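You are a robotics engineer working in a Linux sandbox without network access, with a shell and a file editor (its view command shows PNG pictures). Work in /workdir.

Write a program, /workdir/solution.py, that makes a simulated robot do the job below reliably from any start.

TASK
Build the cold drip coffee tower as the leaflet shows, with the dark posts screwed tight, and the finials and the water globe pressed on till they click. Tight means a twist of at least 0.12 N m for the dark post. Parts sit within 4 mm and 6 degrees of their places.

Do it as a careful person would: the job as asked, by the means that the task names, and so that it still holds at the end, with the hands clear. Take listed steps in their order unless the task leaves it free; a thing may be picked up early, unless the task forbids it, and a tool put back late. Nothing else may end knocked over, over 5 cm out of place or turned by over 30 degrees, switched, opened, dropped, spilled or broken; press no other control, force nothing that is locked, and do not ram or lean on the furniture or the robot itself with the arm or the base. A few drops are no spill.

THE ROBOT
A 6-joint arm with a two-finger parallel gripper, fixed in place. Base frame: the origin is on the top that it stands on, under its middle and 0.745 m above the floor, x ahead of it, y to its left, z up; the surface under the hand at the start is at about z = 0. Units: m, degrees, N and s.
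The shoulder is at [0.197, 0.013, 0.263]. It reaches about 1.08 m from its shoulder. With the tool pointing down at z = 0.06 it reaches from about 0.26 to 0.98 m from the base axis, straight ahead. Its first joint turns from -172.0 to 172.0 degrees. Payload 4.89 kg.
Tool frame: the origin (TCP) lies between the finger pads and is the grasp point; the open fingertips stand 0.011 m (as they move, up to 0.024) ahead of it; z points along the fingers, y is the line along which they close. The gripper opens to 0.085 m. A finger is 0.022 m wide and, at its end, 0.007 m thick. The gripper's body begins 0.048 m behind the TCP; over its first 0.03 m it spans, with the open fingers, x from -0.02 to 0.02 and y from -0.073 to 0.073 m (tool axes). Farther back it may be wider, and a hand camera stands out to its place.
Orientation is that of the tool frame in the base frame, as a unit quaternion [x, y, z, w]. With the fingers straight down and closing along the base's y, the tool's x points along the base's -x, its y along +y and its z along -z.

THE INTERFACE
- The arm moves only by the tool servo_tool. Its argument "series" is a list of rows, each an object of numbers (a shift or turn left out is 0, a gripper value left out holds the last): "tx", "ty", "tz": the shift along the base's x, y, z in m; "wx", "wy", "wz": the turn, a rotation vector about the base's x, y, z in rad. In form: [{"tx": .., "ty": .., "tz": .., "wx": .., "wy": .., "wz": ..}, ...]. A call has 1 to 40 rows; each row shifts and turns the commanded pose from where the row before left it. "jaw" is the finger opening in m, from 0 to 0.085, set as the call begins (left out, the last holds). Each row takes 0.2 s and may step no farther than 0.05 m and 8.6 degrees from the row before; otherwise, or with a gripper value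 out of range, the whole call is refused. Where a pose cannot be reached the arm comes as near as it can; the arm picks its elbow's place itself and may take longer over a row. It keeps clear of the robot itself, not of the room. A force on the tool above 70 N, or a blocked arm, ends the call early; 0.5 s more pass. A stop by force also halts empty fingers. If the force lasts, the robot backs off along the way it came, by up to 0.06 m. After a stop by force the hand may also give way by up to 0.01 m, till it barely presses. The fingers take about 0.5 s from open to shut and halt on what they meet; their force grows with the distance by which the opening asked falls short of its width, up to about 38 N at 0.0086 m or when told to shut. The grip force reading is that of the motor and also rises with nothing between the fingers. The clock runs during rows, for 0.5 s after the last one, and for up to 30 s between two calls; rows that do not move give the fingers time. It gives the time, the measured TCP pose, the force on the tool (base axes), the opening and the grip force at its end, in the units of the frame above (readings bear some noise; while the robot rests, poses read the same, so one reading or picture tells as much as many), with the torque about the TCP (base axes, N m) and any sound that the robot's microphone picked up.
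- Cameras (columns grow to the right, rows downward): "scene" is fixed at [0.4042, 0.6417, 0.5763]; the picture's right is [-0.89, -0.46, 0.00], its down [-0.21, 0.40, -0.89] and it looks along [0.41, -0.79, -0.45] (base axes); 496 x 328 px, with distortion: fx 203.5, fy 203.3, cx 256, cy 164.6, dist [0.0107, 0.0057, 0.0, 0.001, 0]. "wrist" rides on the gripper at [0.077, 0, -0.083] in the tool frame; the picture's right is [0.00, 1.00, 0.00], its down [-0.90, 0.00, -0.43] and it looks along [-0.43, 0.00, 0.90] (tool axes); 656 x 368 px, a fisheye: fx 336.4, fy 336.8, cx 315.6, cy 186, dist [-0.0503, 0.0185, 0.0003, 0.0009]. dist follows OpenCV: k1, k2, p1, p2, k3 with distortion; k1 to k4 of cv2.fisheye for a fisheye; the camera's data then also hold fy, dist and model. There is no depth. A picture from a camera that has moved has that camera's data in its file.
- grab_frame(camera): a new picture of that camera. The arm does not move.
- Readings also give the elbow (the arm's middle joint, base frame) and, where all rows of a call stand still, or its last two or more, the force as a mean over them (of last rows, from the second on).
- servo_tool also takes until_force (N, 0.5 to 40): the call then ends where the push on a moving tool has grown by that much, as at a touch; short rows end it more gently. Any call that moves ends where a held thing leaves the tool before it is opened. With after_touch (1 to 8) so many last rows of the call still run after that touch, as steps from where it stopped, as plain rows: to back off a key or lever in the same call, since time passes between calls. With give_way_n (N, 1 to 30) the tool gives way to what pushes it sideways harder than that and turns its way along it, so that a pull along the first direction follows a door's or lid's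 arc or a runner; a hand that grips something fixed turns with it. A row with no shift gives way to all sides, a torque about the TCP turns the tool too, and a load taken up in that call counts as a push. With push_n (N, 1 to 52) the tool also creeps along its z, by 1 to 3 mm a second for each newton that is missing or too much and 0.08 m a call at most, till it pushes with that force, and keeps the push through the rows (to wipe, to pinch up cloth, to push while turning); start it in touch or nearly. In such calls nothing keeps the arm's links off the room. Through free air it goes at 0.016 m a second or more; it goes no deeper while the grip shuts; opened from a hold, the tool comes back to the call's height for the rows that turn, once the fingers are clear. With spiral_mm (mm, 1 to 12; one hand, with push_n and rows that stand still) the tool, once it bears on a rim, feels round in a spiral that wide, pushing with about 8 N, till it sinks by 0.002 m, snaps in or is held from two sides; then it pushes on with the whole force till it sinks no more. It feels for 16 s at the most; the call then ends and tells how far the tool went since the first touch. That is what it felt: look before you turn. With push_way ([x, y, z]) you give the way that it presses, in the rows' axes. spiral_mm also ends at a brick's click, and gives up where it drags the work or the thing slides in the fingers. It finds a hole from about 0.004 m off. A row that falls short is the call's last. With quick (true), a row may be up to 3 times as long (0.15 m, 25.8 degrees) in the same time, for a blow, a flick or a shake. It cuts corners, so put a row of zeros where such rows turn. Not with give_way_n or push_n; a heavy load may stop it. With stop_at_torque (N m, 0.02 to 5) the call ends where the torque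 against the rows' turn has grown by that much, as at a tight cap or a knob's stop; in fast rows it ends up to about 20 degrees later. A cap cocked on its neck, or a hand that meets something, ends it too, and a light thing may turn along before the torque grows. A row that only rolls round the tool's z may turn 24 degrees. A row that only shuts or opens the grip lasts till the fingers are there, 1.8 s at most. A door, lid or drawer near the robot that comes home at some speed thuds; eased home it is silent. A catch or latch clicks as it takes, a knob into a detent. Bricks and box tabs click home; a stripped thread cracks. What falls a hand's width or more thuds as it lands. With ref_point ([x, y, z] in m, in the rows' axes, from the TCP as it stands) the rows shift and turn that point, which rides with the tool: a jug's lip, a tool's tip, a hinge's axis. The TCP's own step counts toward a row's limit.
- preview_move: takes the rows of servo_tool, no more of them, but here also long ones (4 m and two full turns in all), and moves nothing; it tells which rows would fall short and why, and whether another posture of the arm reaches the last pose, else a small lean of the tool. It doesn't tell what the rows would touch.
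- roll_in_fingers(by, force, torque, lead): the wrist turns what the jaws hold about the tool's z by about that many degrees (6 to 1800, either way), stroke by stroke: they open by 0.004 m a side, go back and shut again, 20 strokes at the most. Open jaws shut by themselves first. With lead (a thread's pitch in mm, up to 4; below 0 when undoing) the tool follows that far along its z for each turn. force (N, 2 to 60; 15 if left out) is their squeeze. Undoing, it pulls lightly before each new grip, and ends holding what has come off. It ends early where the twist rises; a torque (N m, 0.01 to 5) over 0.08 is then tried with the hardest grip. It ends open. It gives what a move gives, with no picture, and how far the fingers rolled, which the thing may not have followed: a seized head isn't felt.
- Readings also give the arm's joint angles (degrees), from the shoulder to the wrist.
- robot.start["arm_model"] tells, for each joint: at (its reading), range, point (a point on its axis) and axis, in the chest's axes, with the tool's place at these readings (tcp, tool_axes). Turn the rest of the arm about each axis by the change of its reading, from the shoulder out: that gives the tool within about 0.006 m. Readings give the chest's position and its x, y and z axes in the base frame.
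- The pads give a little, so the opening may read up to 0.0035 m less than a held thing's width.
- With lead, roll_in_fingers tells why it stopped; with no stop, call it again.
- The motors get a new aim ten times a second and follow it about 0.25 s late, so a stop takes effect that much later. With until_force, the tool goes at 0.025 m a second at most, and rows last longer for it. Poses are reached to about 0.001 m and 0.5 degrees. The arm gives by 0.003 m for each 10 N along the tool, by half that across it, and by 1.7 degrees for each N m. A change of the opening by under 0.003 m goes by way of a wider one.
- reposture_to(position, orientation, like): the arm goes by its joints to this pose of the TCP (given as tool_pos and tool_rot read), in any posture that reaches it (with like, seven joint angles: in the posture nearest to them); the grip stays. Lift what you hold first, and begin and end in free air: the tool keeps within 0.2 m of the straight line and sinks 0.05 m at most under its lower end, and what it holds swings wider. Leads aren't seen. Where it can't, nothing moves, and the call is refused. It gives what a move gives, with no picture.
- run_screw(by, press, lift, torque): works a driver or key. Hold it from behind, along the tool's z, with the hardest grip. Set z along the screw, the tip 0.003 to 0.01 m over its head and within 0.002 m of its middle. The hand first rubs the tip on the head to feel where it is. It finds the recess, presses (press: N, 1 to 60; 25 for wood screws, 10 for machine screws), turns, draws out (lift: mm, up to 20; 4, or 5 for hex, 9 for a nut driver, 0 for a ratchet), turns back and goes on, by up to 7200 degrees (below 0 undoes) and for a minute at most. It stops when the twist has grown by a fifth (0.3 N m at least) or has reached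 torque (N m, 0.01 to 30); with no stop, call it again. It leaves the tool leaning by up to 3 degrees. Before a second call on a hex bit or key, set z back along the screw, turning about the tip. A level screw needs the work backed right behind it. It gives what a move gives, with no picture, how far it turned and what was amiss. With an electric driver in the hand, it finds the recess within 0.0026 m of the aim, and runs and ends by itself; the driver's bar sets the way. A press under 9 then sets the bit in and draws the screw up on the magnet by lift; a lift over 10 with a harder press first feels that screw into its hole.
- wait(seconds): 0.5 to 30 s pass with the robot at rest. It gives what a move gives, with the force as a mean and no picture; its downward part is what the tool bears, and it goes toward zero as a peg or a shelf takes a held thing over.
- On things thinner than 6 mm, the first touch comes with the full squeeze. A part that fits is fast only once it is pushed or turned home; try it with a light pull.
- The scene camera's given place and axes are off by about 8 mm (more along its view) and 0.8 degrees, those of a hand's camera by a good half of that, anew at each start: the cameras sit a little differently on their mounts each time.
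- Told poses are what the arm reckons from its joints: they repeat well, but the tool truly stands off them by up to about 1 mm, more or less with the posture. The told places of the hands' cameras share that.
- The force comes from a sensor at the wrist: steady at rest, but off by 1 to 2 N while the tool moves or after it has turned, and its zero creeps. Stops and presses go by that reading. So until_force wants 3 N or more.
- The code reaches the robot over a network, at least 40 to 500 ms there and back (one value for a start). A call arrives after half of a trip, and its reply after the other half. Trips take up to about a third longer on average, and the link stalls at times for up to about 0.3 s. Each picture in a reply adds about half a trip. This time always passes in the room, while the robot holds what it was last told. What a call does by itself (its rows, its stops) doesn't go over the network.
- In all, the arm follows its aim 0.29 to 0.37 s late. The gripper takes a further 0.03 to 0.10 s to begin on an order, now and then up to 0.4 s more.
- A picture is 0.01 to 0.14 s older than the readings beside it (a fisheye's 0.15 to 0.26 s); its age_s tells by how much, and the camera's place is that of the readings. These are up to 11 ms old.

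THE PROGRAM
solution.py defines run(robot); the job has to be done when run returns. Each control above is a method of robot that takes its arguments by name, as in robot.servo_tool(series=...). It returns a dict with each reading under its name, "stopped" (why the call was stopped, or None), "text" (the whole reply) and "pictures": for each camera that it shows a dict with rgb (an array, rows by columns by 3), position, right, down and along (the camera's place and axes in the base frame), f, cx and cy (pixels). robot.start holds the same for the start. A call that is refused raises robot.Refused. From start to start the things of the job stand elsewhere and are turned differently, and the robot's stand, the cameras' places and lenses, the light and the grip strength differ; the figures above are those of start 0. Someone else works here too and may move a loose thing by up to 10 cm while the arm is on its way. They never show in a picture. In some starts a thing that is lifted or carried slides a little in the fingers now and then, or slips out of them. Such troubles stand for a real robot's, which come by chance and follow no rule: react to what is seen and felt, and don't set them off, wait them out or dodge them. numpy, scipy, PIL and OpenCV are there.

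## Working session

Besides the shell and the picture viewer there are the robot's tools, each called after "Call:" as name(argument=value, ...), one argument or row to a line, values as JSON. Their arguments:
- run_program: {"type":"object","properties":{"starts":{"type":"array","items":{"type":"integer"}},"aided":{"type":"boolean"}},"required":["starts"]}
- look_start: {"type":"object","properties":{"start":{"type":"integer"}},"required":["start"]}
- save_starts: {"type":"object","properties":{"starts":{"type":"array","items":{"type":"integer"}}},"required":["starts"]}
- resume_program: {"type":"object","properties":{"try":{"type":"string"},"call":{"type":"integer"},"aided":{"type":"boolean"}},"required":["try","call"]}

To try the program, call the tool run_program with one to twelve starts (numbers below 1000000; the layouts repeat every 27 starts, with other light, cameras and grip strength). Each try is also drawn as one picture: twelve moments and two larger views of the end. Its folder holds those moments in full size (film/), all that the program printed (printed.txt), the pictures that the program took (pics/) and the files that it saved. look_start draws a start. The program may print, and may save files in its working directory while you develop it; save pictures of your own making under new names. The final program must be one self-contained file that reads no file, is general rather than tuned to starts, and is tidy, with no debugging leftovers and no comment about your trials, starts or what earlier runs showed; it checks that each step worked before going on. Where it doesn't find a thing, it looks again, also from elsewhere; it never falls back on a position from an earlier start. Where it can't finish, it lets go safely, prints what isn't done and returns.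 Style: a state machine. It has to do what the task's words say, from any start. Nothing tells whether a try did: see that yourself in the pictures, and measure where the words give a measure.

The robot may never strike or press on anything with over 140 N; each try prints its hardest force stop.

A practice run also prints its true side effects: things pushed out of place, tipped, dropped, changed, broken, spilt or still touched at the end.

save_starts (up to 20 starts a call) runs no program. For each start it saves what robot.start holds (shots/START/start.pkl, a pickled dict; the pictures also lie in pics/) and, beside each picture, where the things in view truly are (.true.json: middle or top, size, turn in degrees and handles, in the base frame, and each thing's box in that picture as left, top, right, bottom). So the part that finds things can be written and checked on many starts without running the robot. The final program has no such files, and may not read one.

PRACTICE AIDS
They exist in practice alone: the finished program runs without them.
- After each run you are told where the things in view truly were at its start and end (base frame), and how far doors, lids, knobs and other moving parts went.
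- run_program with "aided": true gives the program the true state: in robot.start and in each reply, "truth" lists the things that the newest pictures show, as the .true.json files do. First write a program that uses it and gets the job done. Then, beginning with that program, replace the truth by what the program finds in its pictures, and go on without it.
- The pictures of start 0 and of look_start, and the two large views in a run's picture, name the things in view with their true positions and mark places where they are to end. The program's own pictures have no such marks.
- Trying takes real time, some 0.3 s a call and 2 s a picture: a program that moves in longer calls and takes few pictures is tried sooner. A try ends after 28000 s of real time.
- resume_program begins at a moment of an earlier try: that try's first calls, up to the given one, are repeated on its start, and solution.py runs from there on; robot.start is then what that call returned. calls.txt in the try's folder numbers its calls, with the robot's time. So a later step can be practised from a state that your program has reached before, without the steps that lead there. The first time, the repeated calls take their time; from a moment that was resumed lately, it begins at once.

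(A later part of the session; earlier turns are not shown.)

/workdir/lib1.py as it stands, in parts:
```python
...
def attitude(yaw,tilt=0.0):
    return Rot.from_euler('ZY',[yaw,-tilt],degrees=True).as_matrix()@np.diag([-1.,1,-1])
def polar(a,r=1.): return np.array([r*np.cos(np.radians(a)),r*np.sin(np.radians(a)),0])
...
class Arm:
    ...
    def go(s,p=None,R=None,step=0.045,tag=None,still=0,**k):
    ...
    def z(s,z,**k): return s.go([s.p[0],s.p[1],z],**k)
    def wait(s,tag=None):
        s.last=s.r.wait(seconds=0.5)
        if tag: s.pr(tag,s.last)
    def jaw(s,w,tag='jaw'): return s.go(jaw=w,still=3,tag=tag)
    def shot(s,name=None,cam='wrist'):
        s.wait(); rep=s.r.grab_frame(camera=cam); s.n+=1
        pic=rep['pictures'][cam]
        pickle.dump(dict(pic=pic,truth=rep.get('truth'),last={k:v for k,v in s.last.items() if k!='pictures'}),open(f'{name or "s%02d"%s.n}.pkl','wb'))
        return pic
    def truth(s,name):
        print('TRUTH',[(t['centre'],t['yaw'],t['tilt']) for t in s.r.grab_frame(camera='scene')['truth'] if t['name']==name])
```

View /workdir/pics/m1.png

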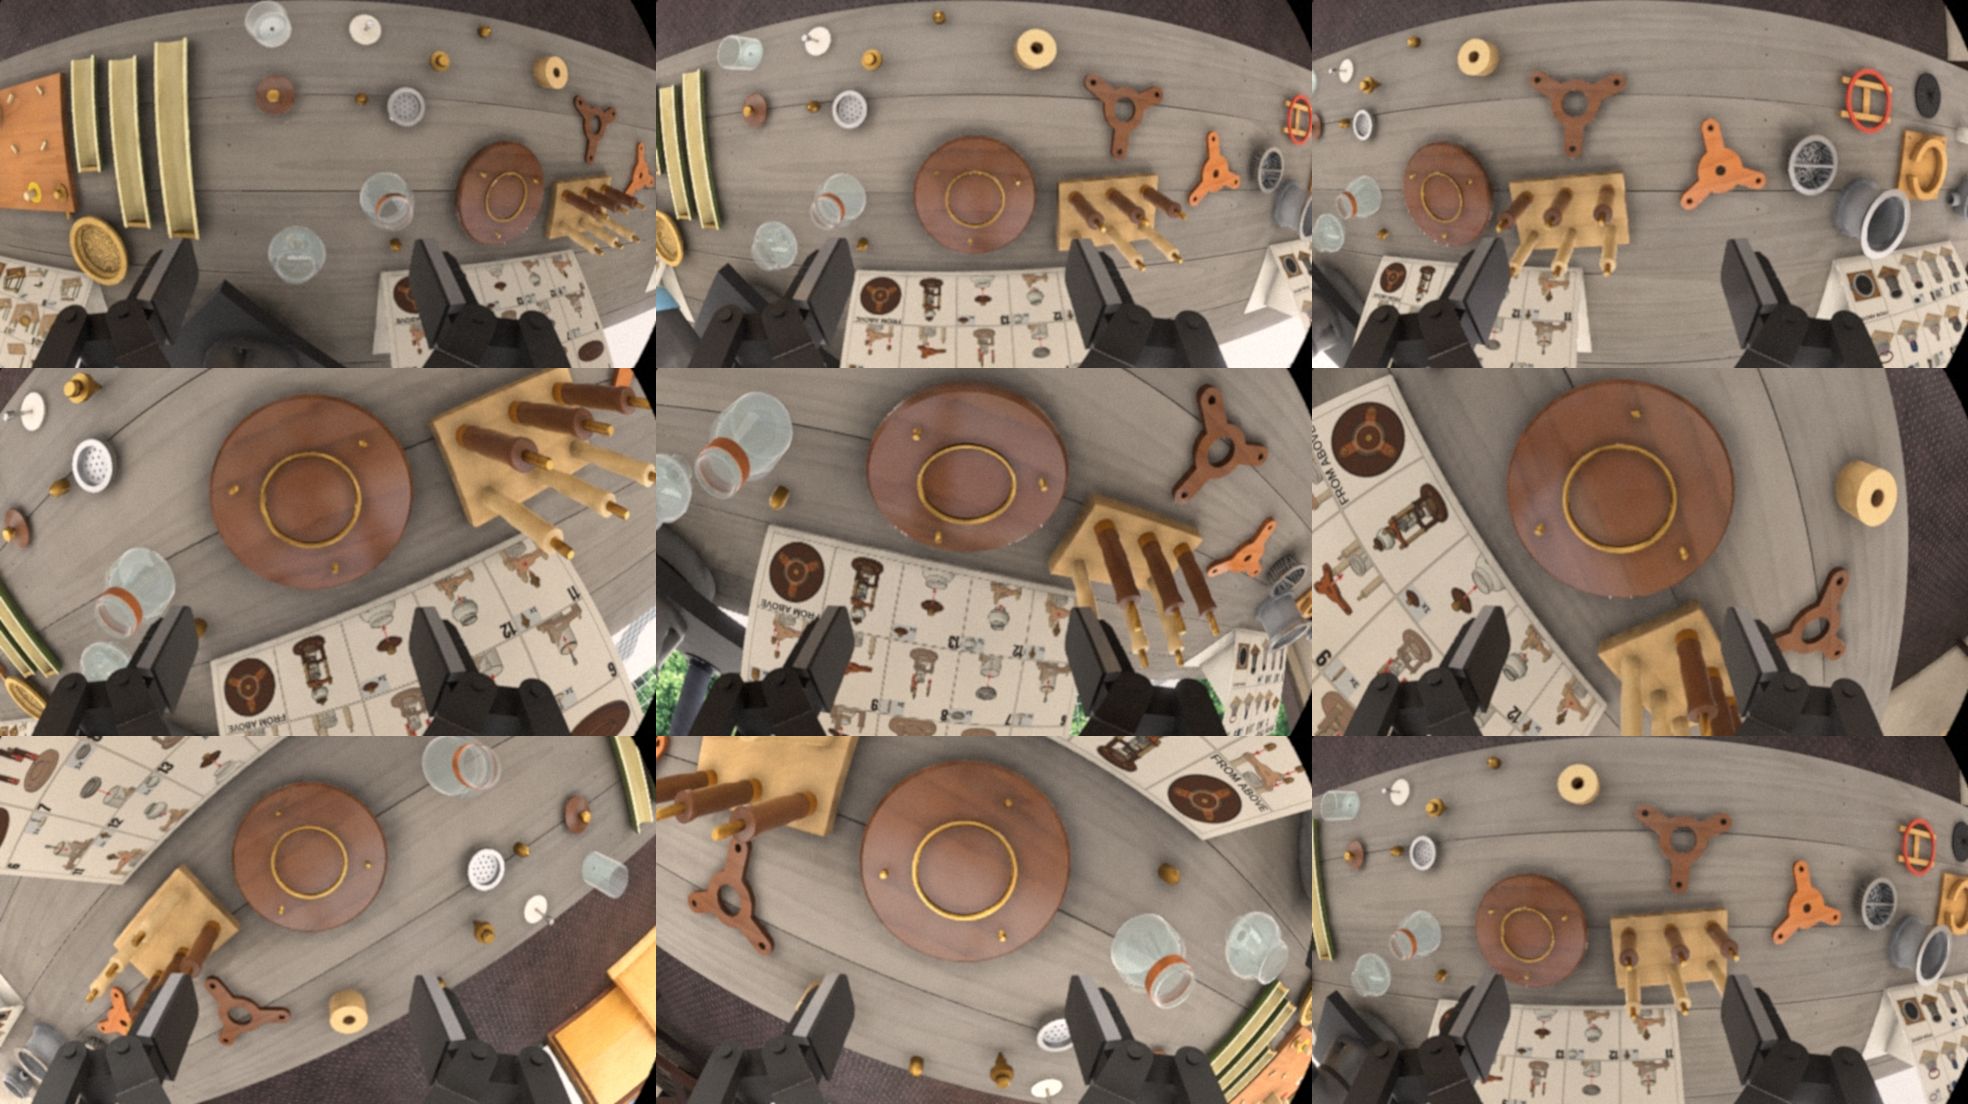

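```bash
cd /workdir; ls; ls runs
```

```text
ba0.py
cal0.npy
cam.py
e1.py
kin.py
lay.py
lib0.py
lib1.py
mk.sh
mont.py
pics
pk.py
prof.py
reach.py
runs
shots
solution.py
start0
truth.py
002_start1
004_start0
005_start0
006_start0
007_start0
008_start0
009_start0
010_start0
011_start0
012_start1
012_start11
012_start7
```

```bash
cd /workdir; cat lib1.py; cat e1.py; cat cam.py; cat mk.sh; cat kin.py
```

```text
import numpy as np, cv2, time, pickle
from scipy.spatial.transform import Rotation as Rot
def attitude(yaw,tilt=0.0):
    return Rot.from_euler('ZY',[yaw,-tilt],degrees=True).as_matrix()@np.diag([-1.,1,-1])
def polar(a,r=1.): return np.array([r*np.cos(np.radians(a)),r*np.sin(np.radians(a)),0])
KEYS=['tx','ty','tz','wx','wy','wz']
class Arm:
    def __init__(s,robot):
        s.r=robot; s.last=robot.start; s.sync(); s.n=0
    def sync(s):
        s.p=np.array(s.last['tool_pos']); s.R=Rot.from_quat(s.last['tool_rot']).as_matrix()
    def pr(s,tag,rep):
        s.last=rep
        extra={k:(v[:45] if isinstance(v,str) and 'force on the tool' in v else v) for k,v in rep.items() if not k.startswith('stopped in') and k not in ('text','time','tool_pos','tool_rot','force','wrist_torque','width','finger_force','joint angles','elbow','chest position','chest axes','pictures','truth',"joints allow a turn about the tool's z of") and v is not None}
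        print(tag,rep['time'],rep['tool_pos'],'e',np.round((rep['tool_pos']-s.p)*1000,1),'F',rep['force'],'T',rep['wrist_torque'],'w',rep['width'],rep['finger_force'],extra)
        return rep
    def go(s,p=None,R=None,step=0.045,tag=None,still=0,**k):
        R=s.R if R is None else R; p=s.p if p is None else np.array(p,float)
        d=p-s.p; w=Rot.from_matrix(R@s.R.T).as_rotvec()
        n=max(1,int(np.ceil(max(np.linalg.norm(d)/step,np.degrees(np.linalg.norm(w))/8))))
        rows=[dict(zip(KEYS,map(float,np.r_[d,w]/n)))]*n+[dict(tx=0.0)]*still
        rep=s.last=s.r.servo_tool(series=rows,**k); s.p=p; s.R=R
        if tag or rep['stopped']: s.pr(tag or 'go',rep)
        if rep['stopped']: s.wait('  after'); s.sync()
        return rep
    def z(s,z,**k): return s.go([s.p[0],s.p[1],z],**k)
    def wait(s,tag=None):
        s.last=s.r.wait(seconds=0.5)
        if tag: s.pr(tag,s.last)
    def jaw(s,w,tag='jaw'): return s.go(jaw=w,still=3,tag=tag)
    def shot(s,name=None,cam='wrist'):
        s.wait(); rep=s.r.grab_frame(camera=cam); s.n+=1
        pic=rep['pictures'][cam]
        pickle.dump(dict(pic=pic,truth=rep.get('truth'),last={k:v for k,v in s.last.items() if k!='pictures'}),open(f'{name or "s%02d"%s.n}.pkl','wb'))
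        return pic
    def truth(s,name):
        print('TRUTH',[(t['centre'],t['yaw'],t['tilt']) for t in s.r.grab_frame(camera='scene')['truth'] if t['name']==name])
def run(robot):
    a=Arm(robot)
    a.z(0.38)
    def st(s,t): return np.array([s+t,t-s,0])/np.sqrt(2)
    a.go([0.5,0.0,0.38],attitude(-60))
    for i,s in enumerate([0.14,0.29,0.44,0.59,0.74]):
        a.go(st(s,0.39)+[0,0,0.37],attitude(-135,-10)); a.shot('sv%d'%i)
    B=np.array([t for t in robot.start['truth'] if t['name']=='tower base'][0]['centre']); B[2]=0
    for i,(yaw,tilt,z,back) in enumerate([(-160,0,0.20,0),(-115,22,0.2,0.06),(-70,0,0.17,-0.01),(10,0,0.29,0.02),(70,0,0.19,0)]):
        a.go(B-polar(yaw,back)+[0,0,z],attitude(yaw,tilt)); a.shot('cal%d'%i)
import numpy as np, cv2, json, pickle
class Cam:
    def __init__(s,pic):
        s.pos=np.array(pic['position'],float); R=np.array([pic['right'],pic['down'],pic['along']],float).T
        U,_,Vt=np.linalg.svd(R); s.R=U@Vt
        s.f=np.array([pic['f'],pic['fy']]); s.c=np.array([pic['cx'],pic['cy']]); s.k=np.array(pic['dist']); s.fish=pic['model']=='fisheye'
        s.rgb=pic.get('rgb')
    def proj(s,P):
        q=(np.asarray(P,float)-s.pos)@s.R
        if s.fish:
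            r=np.hypot(q[...,0],q[...,1])+1e-12; t=np.arctan2(r,q[...,2]); t2=t*t
            d=t*(1+t2*(s.k[0]+t2*(s.k[1]+t2*(s.k[2]+t2*s.k[3]))))
            return q[...,:2]*(d/r)[...,None]*s.f+s.c
        x=q[...,0]/q[...,2]; y=q[...,1]/q[...,2]; r2=x*x+y*y; k1,k2,p1,p2,k3=s.k
        g=1+r2*(k1+r2*(k2+r2*k3))
        return np.stack([x*g+2*p1*x*y+p2*(r2+2*x*x),y*g+p1*(r2+2*y*y)+2*p2*x*y],-1)*s.f+s.c
    def ray(s,uv):
        m=(np.asarray(uv,float)-s.c)/s.f
        if s.fish:
            d=np.hypot(m[...,0],m[...,1])+1e-12; t=d.copy()
            for _ in range(8):
                t2=t*t; t=d/(1+t2*(s.k[0]+t2*(s.k[1]+t2*(s.k[2]+t2*s.k[3]))))
            v=np.concatenate([m*(np.sin(t)/d)[...,None],np.cos(t)[...,None]],-1)
        else:
            u=m.copy()
            for _ in range(8):
                r2=(u**2).sum(-1); u=m/(1+r2*(s.k[0]+r2*s.k[1]))[...,None]
            v=np.concatenate([u,np.ones_like(u[...,:1])],-1); v/=np.linalg.norm(v,axis=-1,keepdims=True)
        return v@s.R.T
    def on(s,uv,z):
        v=s.ray(uv); return s.pos+v*((z-s.pos[2])/v[...,2])[...,None]
def load(f):
    f=f.replace('.png','')
    d=json.load(open(f+'.json')); d['rgb']=cv2.imread(f+'.png')[...,::-1].copy(); return Cam(d)
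def tri(obs):
    A=np.zeros((3,3)); b=np.zeros(3)
    for c,uv in obs:
        v=c.ray(np.array(uv,float)); M=np.eye(3)-np.outer(v,v); A+=M; b+=M@c.pos
    return np.linalg.solve(A,b)
def warp(c,o,u,v,w,h,res):
    x,y=np.meshgrid(np.arange(w)*res,np.arange(h)*res)
    P=np.array(o)+x[...,None]*np.array(u)+y[...,None]*np.array(v)
    m=c.proj(P).astype(np.float32)
    return cv2.remap(c.rgb,m[...,0],m[...,1],cv2.INTER_CUBIC)
#!/bin/bash
cat lib1.py $1 > solution.py
import numpy as np
from scipy.spatial.transform import Rotation as Rot
def attitude(yaw,tilt=0.0):
    return Rot.from_euler('ZY',[yaw,-tilt],degrees=True).as_matrix()@np.diag([-1.,1,-1])
class Kin:
    def __init__(s,start):
        m=start['arm_model']; k=[i for i,a in enumerate(m['axis']) if np.any(a)]; s.k=k
        C=np.array(start['chest axes']).T; o=np.array(start['chest position'])
        s.at=np.radians(np.array(m['at'])[k]); s.rng=np.radians(np.array(m['range'])[k])
        s.pt=np.array(m['point'])[k]@C.T+o; s.ax=np.array(m['axis'])[k]@C.T; s.ax/=np.linalg.norm(s.ax,axis=1)[:,None]
        s.tcp=C@m['tcp']+o; s.R=C@np.array(m['tool_axes']).T
    def fk(s,q):
        R=np.eye(3); t=np.zeros(3); P=[];A=[]
        for p,a,Ri in zip(s.pt,s.ax,Rot.from_rotvec(s.ax*(q-s.at)[:,None]).as_matrix()):
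            P.append(R@p+t); A.append(R@a); t=t+R@(p-Ri@p); R=R@Ri
        return R@s.tcp+t,R@s.R,np.array(P),np.array(A)
    def ik(s,p,R,q):
        q=q.copy()
        for _ in range(40):
            pp,RR,P,A=s.fk(q); e=np.r_[p-pp,0.3*Rot.from_matrix(R@RR.T).as_rotvec()]
            if np.linalg.norm(e)<1e-4: return q
            J=np.r_[np.cross(A,pp-P).T,0.3*A.T]
            d=J.T@np.linalg.solve(J@J.T+1e-4*np.eye(6),e); q=np.clip(q+d*min(1,0.4/abs(d).max()),s.rng[:,0],s.rng[:,1])
        return None
```

View /workdir/start0/pics/000_scene.png

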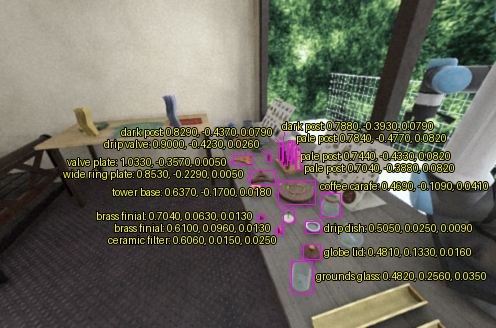

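```bash
cd /workdir; cat pk.py mont.py truth.py; python pk.py runs/012_start1 sv0 sv1 sv2 sv3 sv4 cal0; ls runs/012_start1 runs/011_start0 runs/008_start0; tail -20 runs/011_start0/calls.txt
```

```text
import pickle,sys,cv2
from mont import mont
d=sys.argv[1]
mont([pickle.load(open(f'{d}/{n}.pkl','rb'))['pic']['rgb'][...,::-1] for n in sys.argv[2:]],3,1,'pics/m1.png')
import sys, cv2, numpy as np
def mont(files, cols, scale=1.0, out='m.png', label=True):
    ims=[cv2.imread(f) if isinstance(f,str) else f for f in files]
    h=max(i.shape[0] for i in ims); w=max(i.shape[1] for i in ims)
    rows=(len(ims)+cols-1)//cols
    M=np.zeros((rows*h,cols*w,3),np.uint8)
    for k,i in enumerate(ims):
        r,c=divmod(k,cols); M[r*h:r*h+i.shape[0],c*w:c*w+i.shape[1]]=i
        if label and isinstance(files[k],str): cv2.putText(M,files[k][-34:],(c*w+3,r*h+12),0,0.4,(0,255,255),1)
    if scale!=1: M=cv2.resize(M,None,fx=scale,fy=scale,interpolation=cv2.INTER_CUBIC if scale>1 else cv2.INTER_AREA)
    cv2.imwrite(out,M)
if __name__=='__main__':
    mont(sys.argv[4:],int(sys.argv[2]),float(sys.argv[3]),sys.argv[1])
import json, numpy as np, pickle
def things(s):
    seen={}
    for c in ['scene','wrist']:
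        for t in json.load(open(f'shots/{s}/pics/000_{c}.true.json'))['things']:
            seen[(t['name'],tuple(t['centre']))]=t
    return list(seen.values())
runs/008_start0:
base-120.pkl
base-180.pkl
base-60.pkl
base0.pkl
base90.pkl
base_l.pkl
base_s.pkl
calls.txt
carafe.pkl
carafe1.pkl
dish.pkl
dish1.pkl
film
film.png
filter.pkl
filter1.pkl
finial.pkl
finial1.pkl
glass.pkl
glass1.pkl
globe1.pkl
globe2.pkl
lid.pkl
lid1.pkl
pics
posts.pkl
posts1.pkl
posts2.pkl
printed.txt
ring.pkl
ring1.pkl
solution.py
valve.pkl
valve1.pkl

runs/011_start0:
calls.txt
end.pkl
film
film.png
pale-136_over.pkl
pale-16_over.pkl
pale103_over.pkl
pics
printed.txt
solution.py
vp.pkl
vp_held.pkl
vplate_over.pkl

runs/012_start1:
cal0.pkl
cal1.pkl
cal2.pkl
cal3.pkl
cal4.pkl
calls.txt
film
film.png
pics
printed.txt
solution.py
sv0.pkl
sv1.pkl
sv2.pkl
sv3.pkl
sv4.pkl
205 500.9 s servo_tool
206 502.5 s servo_tool
207 505.2 s servo_tool
208 506.3 s wait
209 507.3 s wait
210 509.2 s servo_tool
211 510.2 s servo_tool
212 512.0 s servo_tool
213 513.0 s servo_tool
214 515.7 s servo_tool
215 516.5 s servo_tool
216 517.6 s wait
217 518.6 s wait
218 518.7 s grab_frame
219 521.4 s servo_tool
220 523.4 s servo_tool
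221 524.7 s servo_tool
222 524.7 s grab_frame
223 525.8 s wait
224 525.9 s grab_frame
```

View /workdir/pics/m1.png

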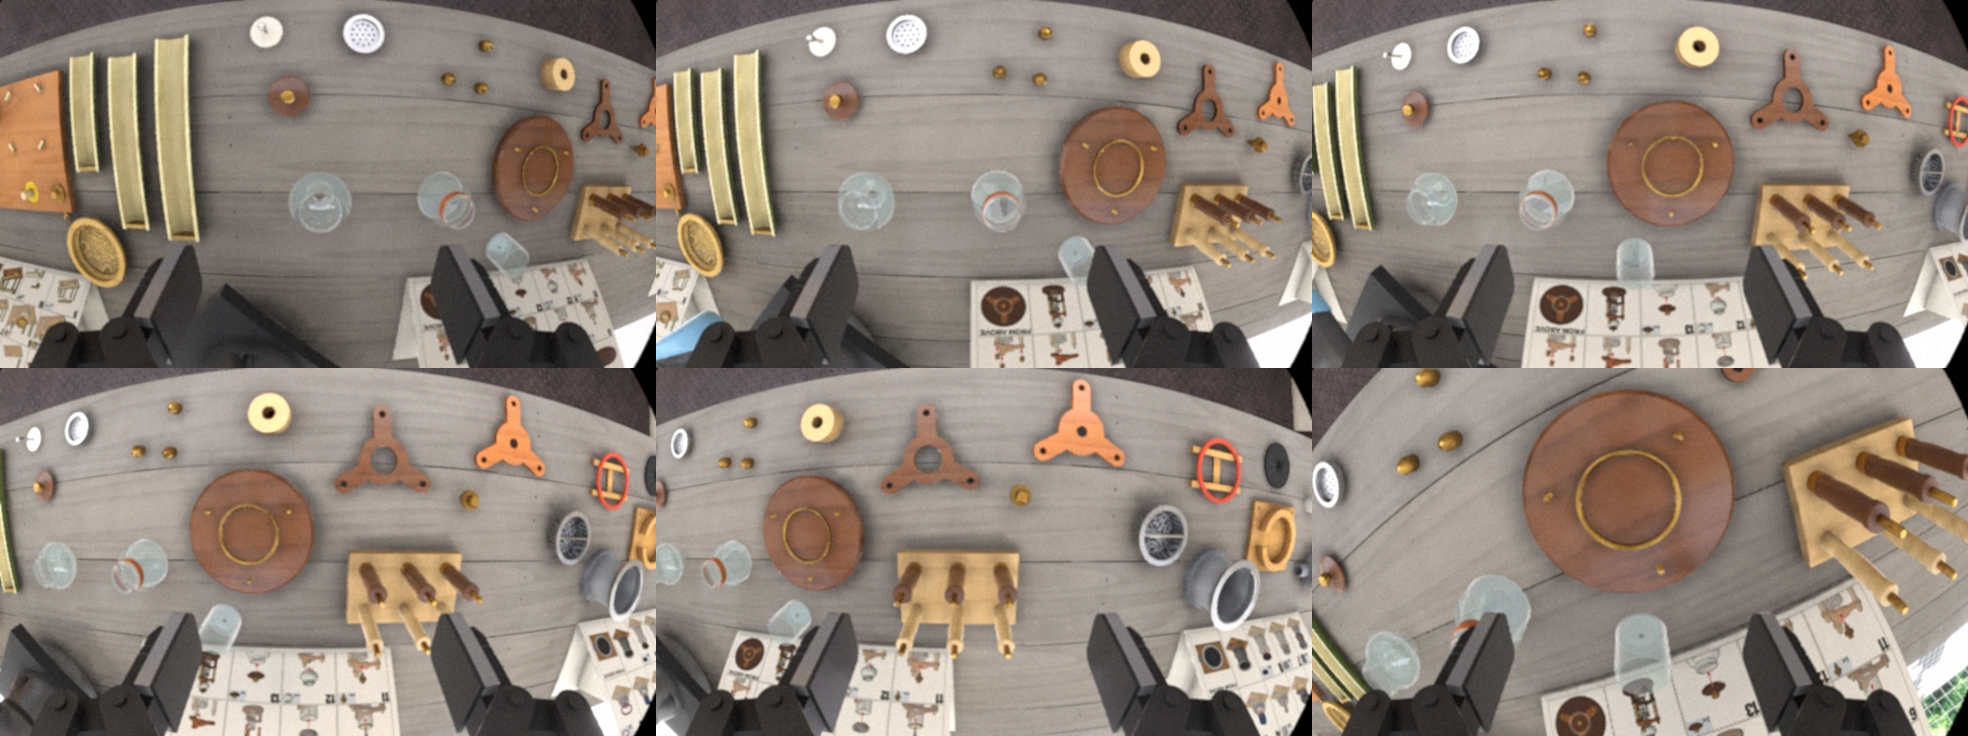

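```bash
cd /workdir; cat runs/011_start0/printed.txt | cut -c1-260 | tail -50; tail -40 runs/011_start0/solution.py
```

```text
vp at 403.1 [0.998, -0.3342, 0.0276] e [ 0.4 -0.2 -0.2] F [-0.3, 0.1, -0.4] T [-0.02, -0.06, 0.0] w 0.05 0.0 {'mean force': [-0.26, 0.24, -0.51]}
grip 405.0 [0.998, -0.3342, 0.0275] e [ 0.4 -0.2 -0.3] F [0.9, -0.2, -0.1] T [0.04, 0.12, -0.03] w 0.0259 37.7 {'mean force': [0.16, 0.4, -0.27]}
down 414.0 [0.7885, -0.1909, 0.0456] e [ -2.7 -12.6  21.8] F [0.2, 1.2, 0.6] T [-0.1, 0.11, -0.06] w 0.0259 37.6 {'stopped': 'stopped in row 10: the arm was blocked (forearm on something outside); the commanded pose is now the measured one', 'the forearm leant
  after 415.1 [0.7885, -0.191, 0.0456] e [ -2.7 -12.7  21.8] F [-0.3, 0.3, 0.4] T [0.01, 0.02, -0.01] w 0.0259 37.9 {'mean force': [-0.1, 0.38, 0.27], 'hardest press of base, trunk or arm so far': '74 N', 'stops so far': 1}
TRUTH [([0.824, -0.214, 0.005], 57.0, 0)]
pale at 428.7 [0.7037, -0.3873, 0.1212] e [-0.3  0.7  1.2] F [0.2, 0.2, -0.2] T [-0.03, 0.04, -0.01] w 0.04 0.0 {'mean force': [0.18, 0.12, -0.18], 'hardest press of base, trunk or arm so far': '74 N', 'stops so far': 1}
  grip 430.5 [0.7037, -0.3874, 0.1213] e [-0.3  0.6  1.3] F [0.3, 0.0, 0.7] T [-0.07, 0.05, -0.01] w 0.0185 37.6 {'mean force': [0.27, -0.14, 0.47], 'hardest press of base, trunk or arm so far': '74 N', 'stops so far': 1}
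  over 437.4 [0.6971, -0.1868, 0.2511] e [-0.5 -0.   1.1] F [0.5, 1.0, -0.8] T [-0.13, 0.07, -0.01] w 0.0185 37.7 {'mean force': [0.45, 0.83, -0.66], 'hardest press of base, trunk or arm so far': '74 N', 'stops so far': 1}
  touch 440.7 [0.6972, -0.187, 0.2276] e [-0.4 -0.2  7.6] F [-0.9, -0.2, 0.7] T [0.05, -0.15, 0.0] w 0.0185 37.7 {'stopped': 'stopped in row 8: the force on the tool chang', 'hardest press of base, trunk or arm so far': '74 N', 'stops so far': 1}
  after 441.8 [0.6972, -0.187, 0.2276] e [-0.4 -0.2  7.6] F [-0.8, -0.1, 0.5] T [0.02, -0.15, 0.0] w 0.0185 38.1 {'mean force': [-0.73, 0.02, 0.54], 'hardest press of base, trunk or arm so far': '74 N', 'stops so far': 1}
pale at 452.3 [0.7435, -0.4324, 0.1206] e [-0.5  0.6  0.6] F [-0.5, 1.1, -1.2] T [-0.13, -0.06, 0.01] w 0.04 0.1 {'mean force': [-0.31, 1.02, -0.82], 'hardest press of base, trunk or arm so far': '74 N', 'stops so far': 1}
  grip 454.0 [0.7435, -0.4325, 0.1207] e [-0.5  0.5  0.7] F [-0.3, 0.8, 1.5] T [-0.08, 0.08, -0.01] w 0.0185 37.5 {'mean force': [-0.28, 0.97, 0.88], 'hardest press of base, trunk or arm so far': '74 N', 'stops so far': 1}
  over 461.2 [0.5901, -0.2122, 0.2502] e [ 0.5 -0.1  0.2] F [0.3, 3.7, -0.1] T [-0.49, 0.03, 0.01] w 0.0185 37.8 {'mean force': [0.49, 3.72, -0.25], 'hardest press of base, trunk or arm so far': '74 N', 'stops so far': 1}
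  touch 464.5 [0.5894, -0.2118, 0.2278] e [-0.2  0.3  7.8] F [-1.1, 0.0, 1.3] T [0.05, -0.1, 0.01] w 0.0185 37.2 {'stopped': 'stopped in row 8: the force on the tool chang', 'hardest press of base, trunk or arm so far': '74 N', 'stops so far': 1}
  after 465.6 [0.5894, -0.2117, 0.2278] e [-0.2  0.4  7.8] F [-1.2, -0.2, 1.0] T [0.07, -0.12, 0.0] w 0.0185 37.2 {'mean force': [-1.1, -0.1, 1.03], 'hardest press of base, trunk or arm so far': '74 N', 'stops so far': 1}
pale at 476.9 [0.7736, -0.4642, 0.1196] e [-10.4  12.8  -0.4] F [-0.7, -0.9, 0.0] T [0.12, -0.1, -0.01] w 0.04 0.1 {'mean force': [-0.67, -0.93, -0.02], 'hardest press of base, trunk or arm so far': '74 N', 'stops so far': 1}
  grip 478.7 [0.7735, -0.4643, 0.1194] e [-10.5  12.7  -0.6] F [-0.8, 0.0, -0.6] T [0.0, -0.12, -0.01] w 0.0166 37.8 {'mean force': [-0.61, -0.2, -0.48], 'hardest press of base, trunk or arm so far': '74 N', 'stops so far': 1}
  over 486.7 [0.612, -0.0934, 0.2494] e [-9.7 12.6 -0.6] F [0.6, -1.9, -0.7] T [0.24, 0.11, 0.0] w 0.0166 37.7 {'mean force': [0.53, -1.72, -0.61], 'hardest press of base, trunk or arm so far': '74 N', 'stops so far': 1}
  touch 490.1 [0.6127, -0.0936, 0.2267] e [-9.  12.4  6.7] F [-0.8, 0.1, 0.7] T [-0.01, -0.12, 0.02] w 0.0166 37.8 {'stopped': 'stopped in row 8: the force on the tool chang', 'hardest press of base, trunk or arm so far': '74 N', 'stops so far': 1}
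  after 491.1 [0.6127, -0.0936, 0.2267] e [-9.  12.4  6.7] F [-0.9, 0.0, 0.2] T [0.0, -0.14, 0.01] w 0.0166 38.0 {'mean force': [-0.92, 0.07, 0.43], 'hardest press of base, trunk or arm so far': '74 N', 'stops so far': 1}
TRUTH [([0.65, -0.018, 0.01], 164.0, 90), ([0.59, -0.212, 0.189], 88.0, 1), ([0.698, -0.187, 0.188], 118.0, 1)]
go 505.2 [0.8466, -0.2239, 0.0509] e [ 7.1 -4.9 32.4] F [1.3, -0.7, -0.8] T [0.09, 0.18, -0.01] w 0.0784 0.2 {'stopped': 'stopped in row 2: the arm was blocked (forearm on something outside); the commanded pose is now the measured one', 'the forearm leant on s
  after 506.3 [0.8466, -0.2239, 0.0507] e [ 7.1 -4.9 32.2] F [0.9, -0.8, -0.6] T [0.11, 0.13, -0.02] w 0.0784 0.1 {'mean force': [1.08, -0.72, -0.51], 'hardest press of base, trunk or arm so far': '96 N', 'stops so far': 2}
vplate at 507.3 [0.8466, -0.2238, 0.0507] e [0.  0.1 0. ] F [0.9, -0.8, -0.6] T [0.11, 0.12, -0.01] w 0.0784 0.0 {'mean force': [1.08, -0.86, -0.58], 'hardest press of base, trunk or arm so far': '96 N', 'stops so far': 2}
  grip 509.2 [0.8466, -0.2239, 0.0507] e [0. 0. 0.] F [0.6, -0.5, -0.5] T [0.08, 0.09, -0.02] w 0.0 30.6 {'mean force': [0.53, -0.51, -0.43], 'hardest press of base, trunk or arm so far': '96 N', 'stops so far': 2}
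  over 517.6 [0.6447, -0.1709, 0.2803] e [-0.2  0.   0.3] F [0.8, -4.4, -0.9] T [0.56, 0.15, 0.0] w 0.0 30.1 {'mean force': [0.9, -4.21, -0.95], 'hardest press of base, trunk or arm so far': '96 N', 'stops so far': 2}
  touch 521.4 [0.645, -0.1708, 0.2433] e [0.1 0.1 0.3] F [0.8, -0.3, 0.6] T [0.05, 0.12, -0.01] w 0.0 31.0 {'hardest press of base, trunk or arm so far': '96 N', 'stops so far': 2}
TRUTH [([0.824, -0.214, 0.005], 57.0, 0)]
        n=max(1,int(np.ceil(max(np.linalg.norm(d)/step,np.degrees(np.linalg.norm(w))/8))))
        rows=[dict(zip(KEYS,map(float,np.r_[d,w]/n)))]*n+[dict(tx=0.0)]*still
        rep=s.last=s.r.servo_tool(series=rows,**k); s.p=p; s.R=R
        if tag or rep['stopped']: s.pr(tag or 'go',rep)
        if rep['stopped']: s.wait('  after'); s.sync()
        return rep
    def z(s,z,**k): return s.go([s.p[0],s.p[1],z],**k)
    def wait(s,tag=None):
        s.last=s.r.wait(seconds=0.5)
        if tag: s.pr(tag,s.last)
    def jaw(s,w,tag='jaw'): return s.go(jaw=w,still=3,tag=tag)
    def shot(s,name=None,cam='wrist'):
        s.wait(); rep=s.r.grab_frame(camera=cam); s.n+=1
        pic=rep['pictures'][cam]
        pickle.dump(dict(pic=pic,truth=rep.get('truth'),last={k:v for k,v in s.last.items() if k!='pictures'}),open(f'{name or "s%02d"%s.n}.pkl','wb'))
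        return pic
    def truth(s,name):
        print('TRUTH',[(t['centre'],t['yaw'],t['tilt']) for t in s.r.grab_frame(camera='scene')['truth'] if t['name']==name])
def run(robot):
    a=Arm(robot)
    B=np.array([0.6363,-0.1683,0])
    def pick(P,z,yaw,w,H=0.25,name='',tilt=0):
        P=np.array([P[0],P[1],0.])
        a.z(H); a.go(P+[0,0,H if not tilt else 0.2],attitude(yaw,tilt),jaw=w)
        a.z(z+0.03); a.z(z,step=0.02,until_force=8); a.wait(name+' at'); a.jaw(0.0,'  grip')
        a.z(z+0.03,step=0.01); a.z(H if not tilt else 0.2)
    def put(P,z0,z1,yaw,F=6,name='',tilt=0):
        a.go([P[0],P[1],a.p[2]],attitude(yaw,tilt)); a.z(z0); a.wait('  over'); a.shot(name+'_over')
        a.z(z1,step=0.004,until_force=F,tag='  touch')
    def free(w,dz=0.05):
        a.jaw(w,None); a.z(a.p[2]+dz,step=0.02)
    hub=np.array([1.0464,-0.3657,0]); R=attitude(-33,20); tip=hub+polar(147,0.05)+[0,0,0.0052]; p=tip-R[:,2]*0.024
    a.go([0.8,-0.28,0.25]); a.go(p+[-0.02,0.01,0.1],R,jaw=0.05); a.go(p+[0,0,0.03]); a.shot('vp'); a.z(p[2],step=0.01,until_force=8); a.wait('vp at'); a.jaw(0,'grip'); a.z(0.07,step=0.01)
    H=np.array([0.84,-0.21,0]); a.go(a.p+H-hub); a.shot('vp_held'); a.z(p[2]-0.004,step=0.005,until_force=4,tag='down'); free(0.05); a.truth('valve plate'); a.z(0.3)
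    for P,ang in [((0.704,-0.388),-16.8),((0.744,-0.433),-136.8),((0.784,-0.477),103.2)]:
        pick(P,0.120,-3,0.04,0.37,'pale'); put(B+polar(ang,0.064),0.25,0.22,ang if ang==-16.8 else ang+90 if ang<0 else ang-90,name='pale%d'%ang); free(0.04,0.08)
    a.truth('pale post')
    a.z(0.35); a.go([0.84,-0.21,0.25],attitude(-93)); pick(H+polar(-93,0.009),0.0185,-93,0.078,0.25,'vplate'); a.go([0.8,-0.2,0.31])
    put(B+polar(-16.8,0.009),0.28,0.243,-16.8,F=4,name='vplate'); free(0.078); a.truth('valve plate')
    a.shot('end')
```

```bash
cd /workdir; cat > e2.py <<'EOF'
def run(robot):
    a=Arm(robot)
    B=np.array([0.6363,-0.1683,0])
    def pick(P,z,yaw,w,H=0.25,name='',tilt=0):
        P=np.array([P[0],P[1],0.])
        a.go(P+[0,0,H],attitude(yaw,tilt),jaw=w)
        a.z(z+0.03); a.z(z,step=0.02,until_force=8); a.wait(name+' at'); a.jaw(0.0,'  grip')
        a.z(z+0.03,step=0.01); a.z(H)
    def put(P,z0,z1,yaw,F=6,name='',tilt=0):
        a.go([P[0],P[1],a.p[2]],attitude(yaw,tilt)); a.z(z0); a.wait('  over'); a.shot(name+'_over')
        a.z(z1,step=0.004,until_force=F,tag='  touch')
    def free(w,dz=0.05):
        a.jaw(w,None); a.z(a.p[2]+dz,step=0.02)
    hub=np.array([1.0464,-0.3657,0]); R=attitude(-33,20); tip=hub+polar(147,0.05)+[0,0,0.0052]; p=tip-R[:,2]*0.024
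    a.z(0.3); a.go([0.8,-0.28,0.25]); a.go(p+[-0.02,0.01,0.1],R,jaw=0.05); a.go(p+[0,0,0.03]); a.z(p[2],step=0.01,until_force=8); a.wait('vp at'); a.jaw(0,'grip'); a.z(0.07,step=0.01)
    a.go([0.85,-0.3,0.28])
    H=np.array([0.53,0.0,0]); a.go([*(p+H-hub)[:2],0.28]); a.z(0.06); a.z(p[2]-0.004,step=0.005,until_force=4,tag='down'); free(0.05); a.truth('valve plate'); a.z(0.3)
    for P,ang in [((0.704,-0.388),-16.8),((0.744,-0.433),-136.8),((0.784,-0.477),103.2)]:
        a.z(0.37); a.go([0.68,-0.34,0.37]); pick(P,0.120,-3,0.04,0.27,'pale'); a.go([0.68,-0.34,0.37]); put(B+polar(ang,0.064),0.25,0.22,ang if ang==-16.8 else ang+90 if ang<0 else ang-90,name='pale%d'%ang); free(0.04,0.08)
    a.truth('pale post')
    a.z(0.35); pick(H+polar(-93,0.009),0.0185,-93,0.078,0.33,'vplate')
    put(B+polar(-16.8,0.009),0.28,0.243,-16.8,F=4,name='vplate'); free(0.078); a.truth('valve plate')
    a.shot('end')
EOF
./mk.sh e2.py; tail -3 runs/010_start0/calls.txt
```

```text
167 440.8 s grab_frame
168 441.9 s wait
169 441.9 s grab_frame
```

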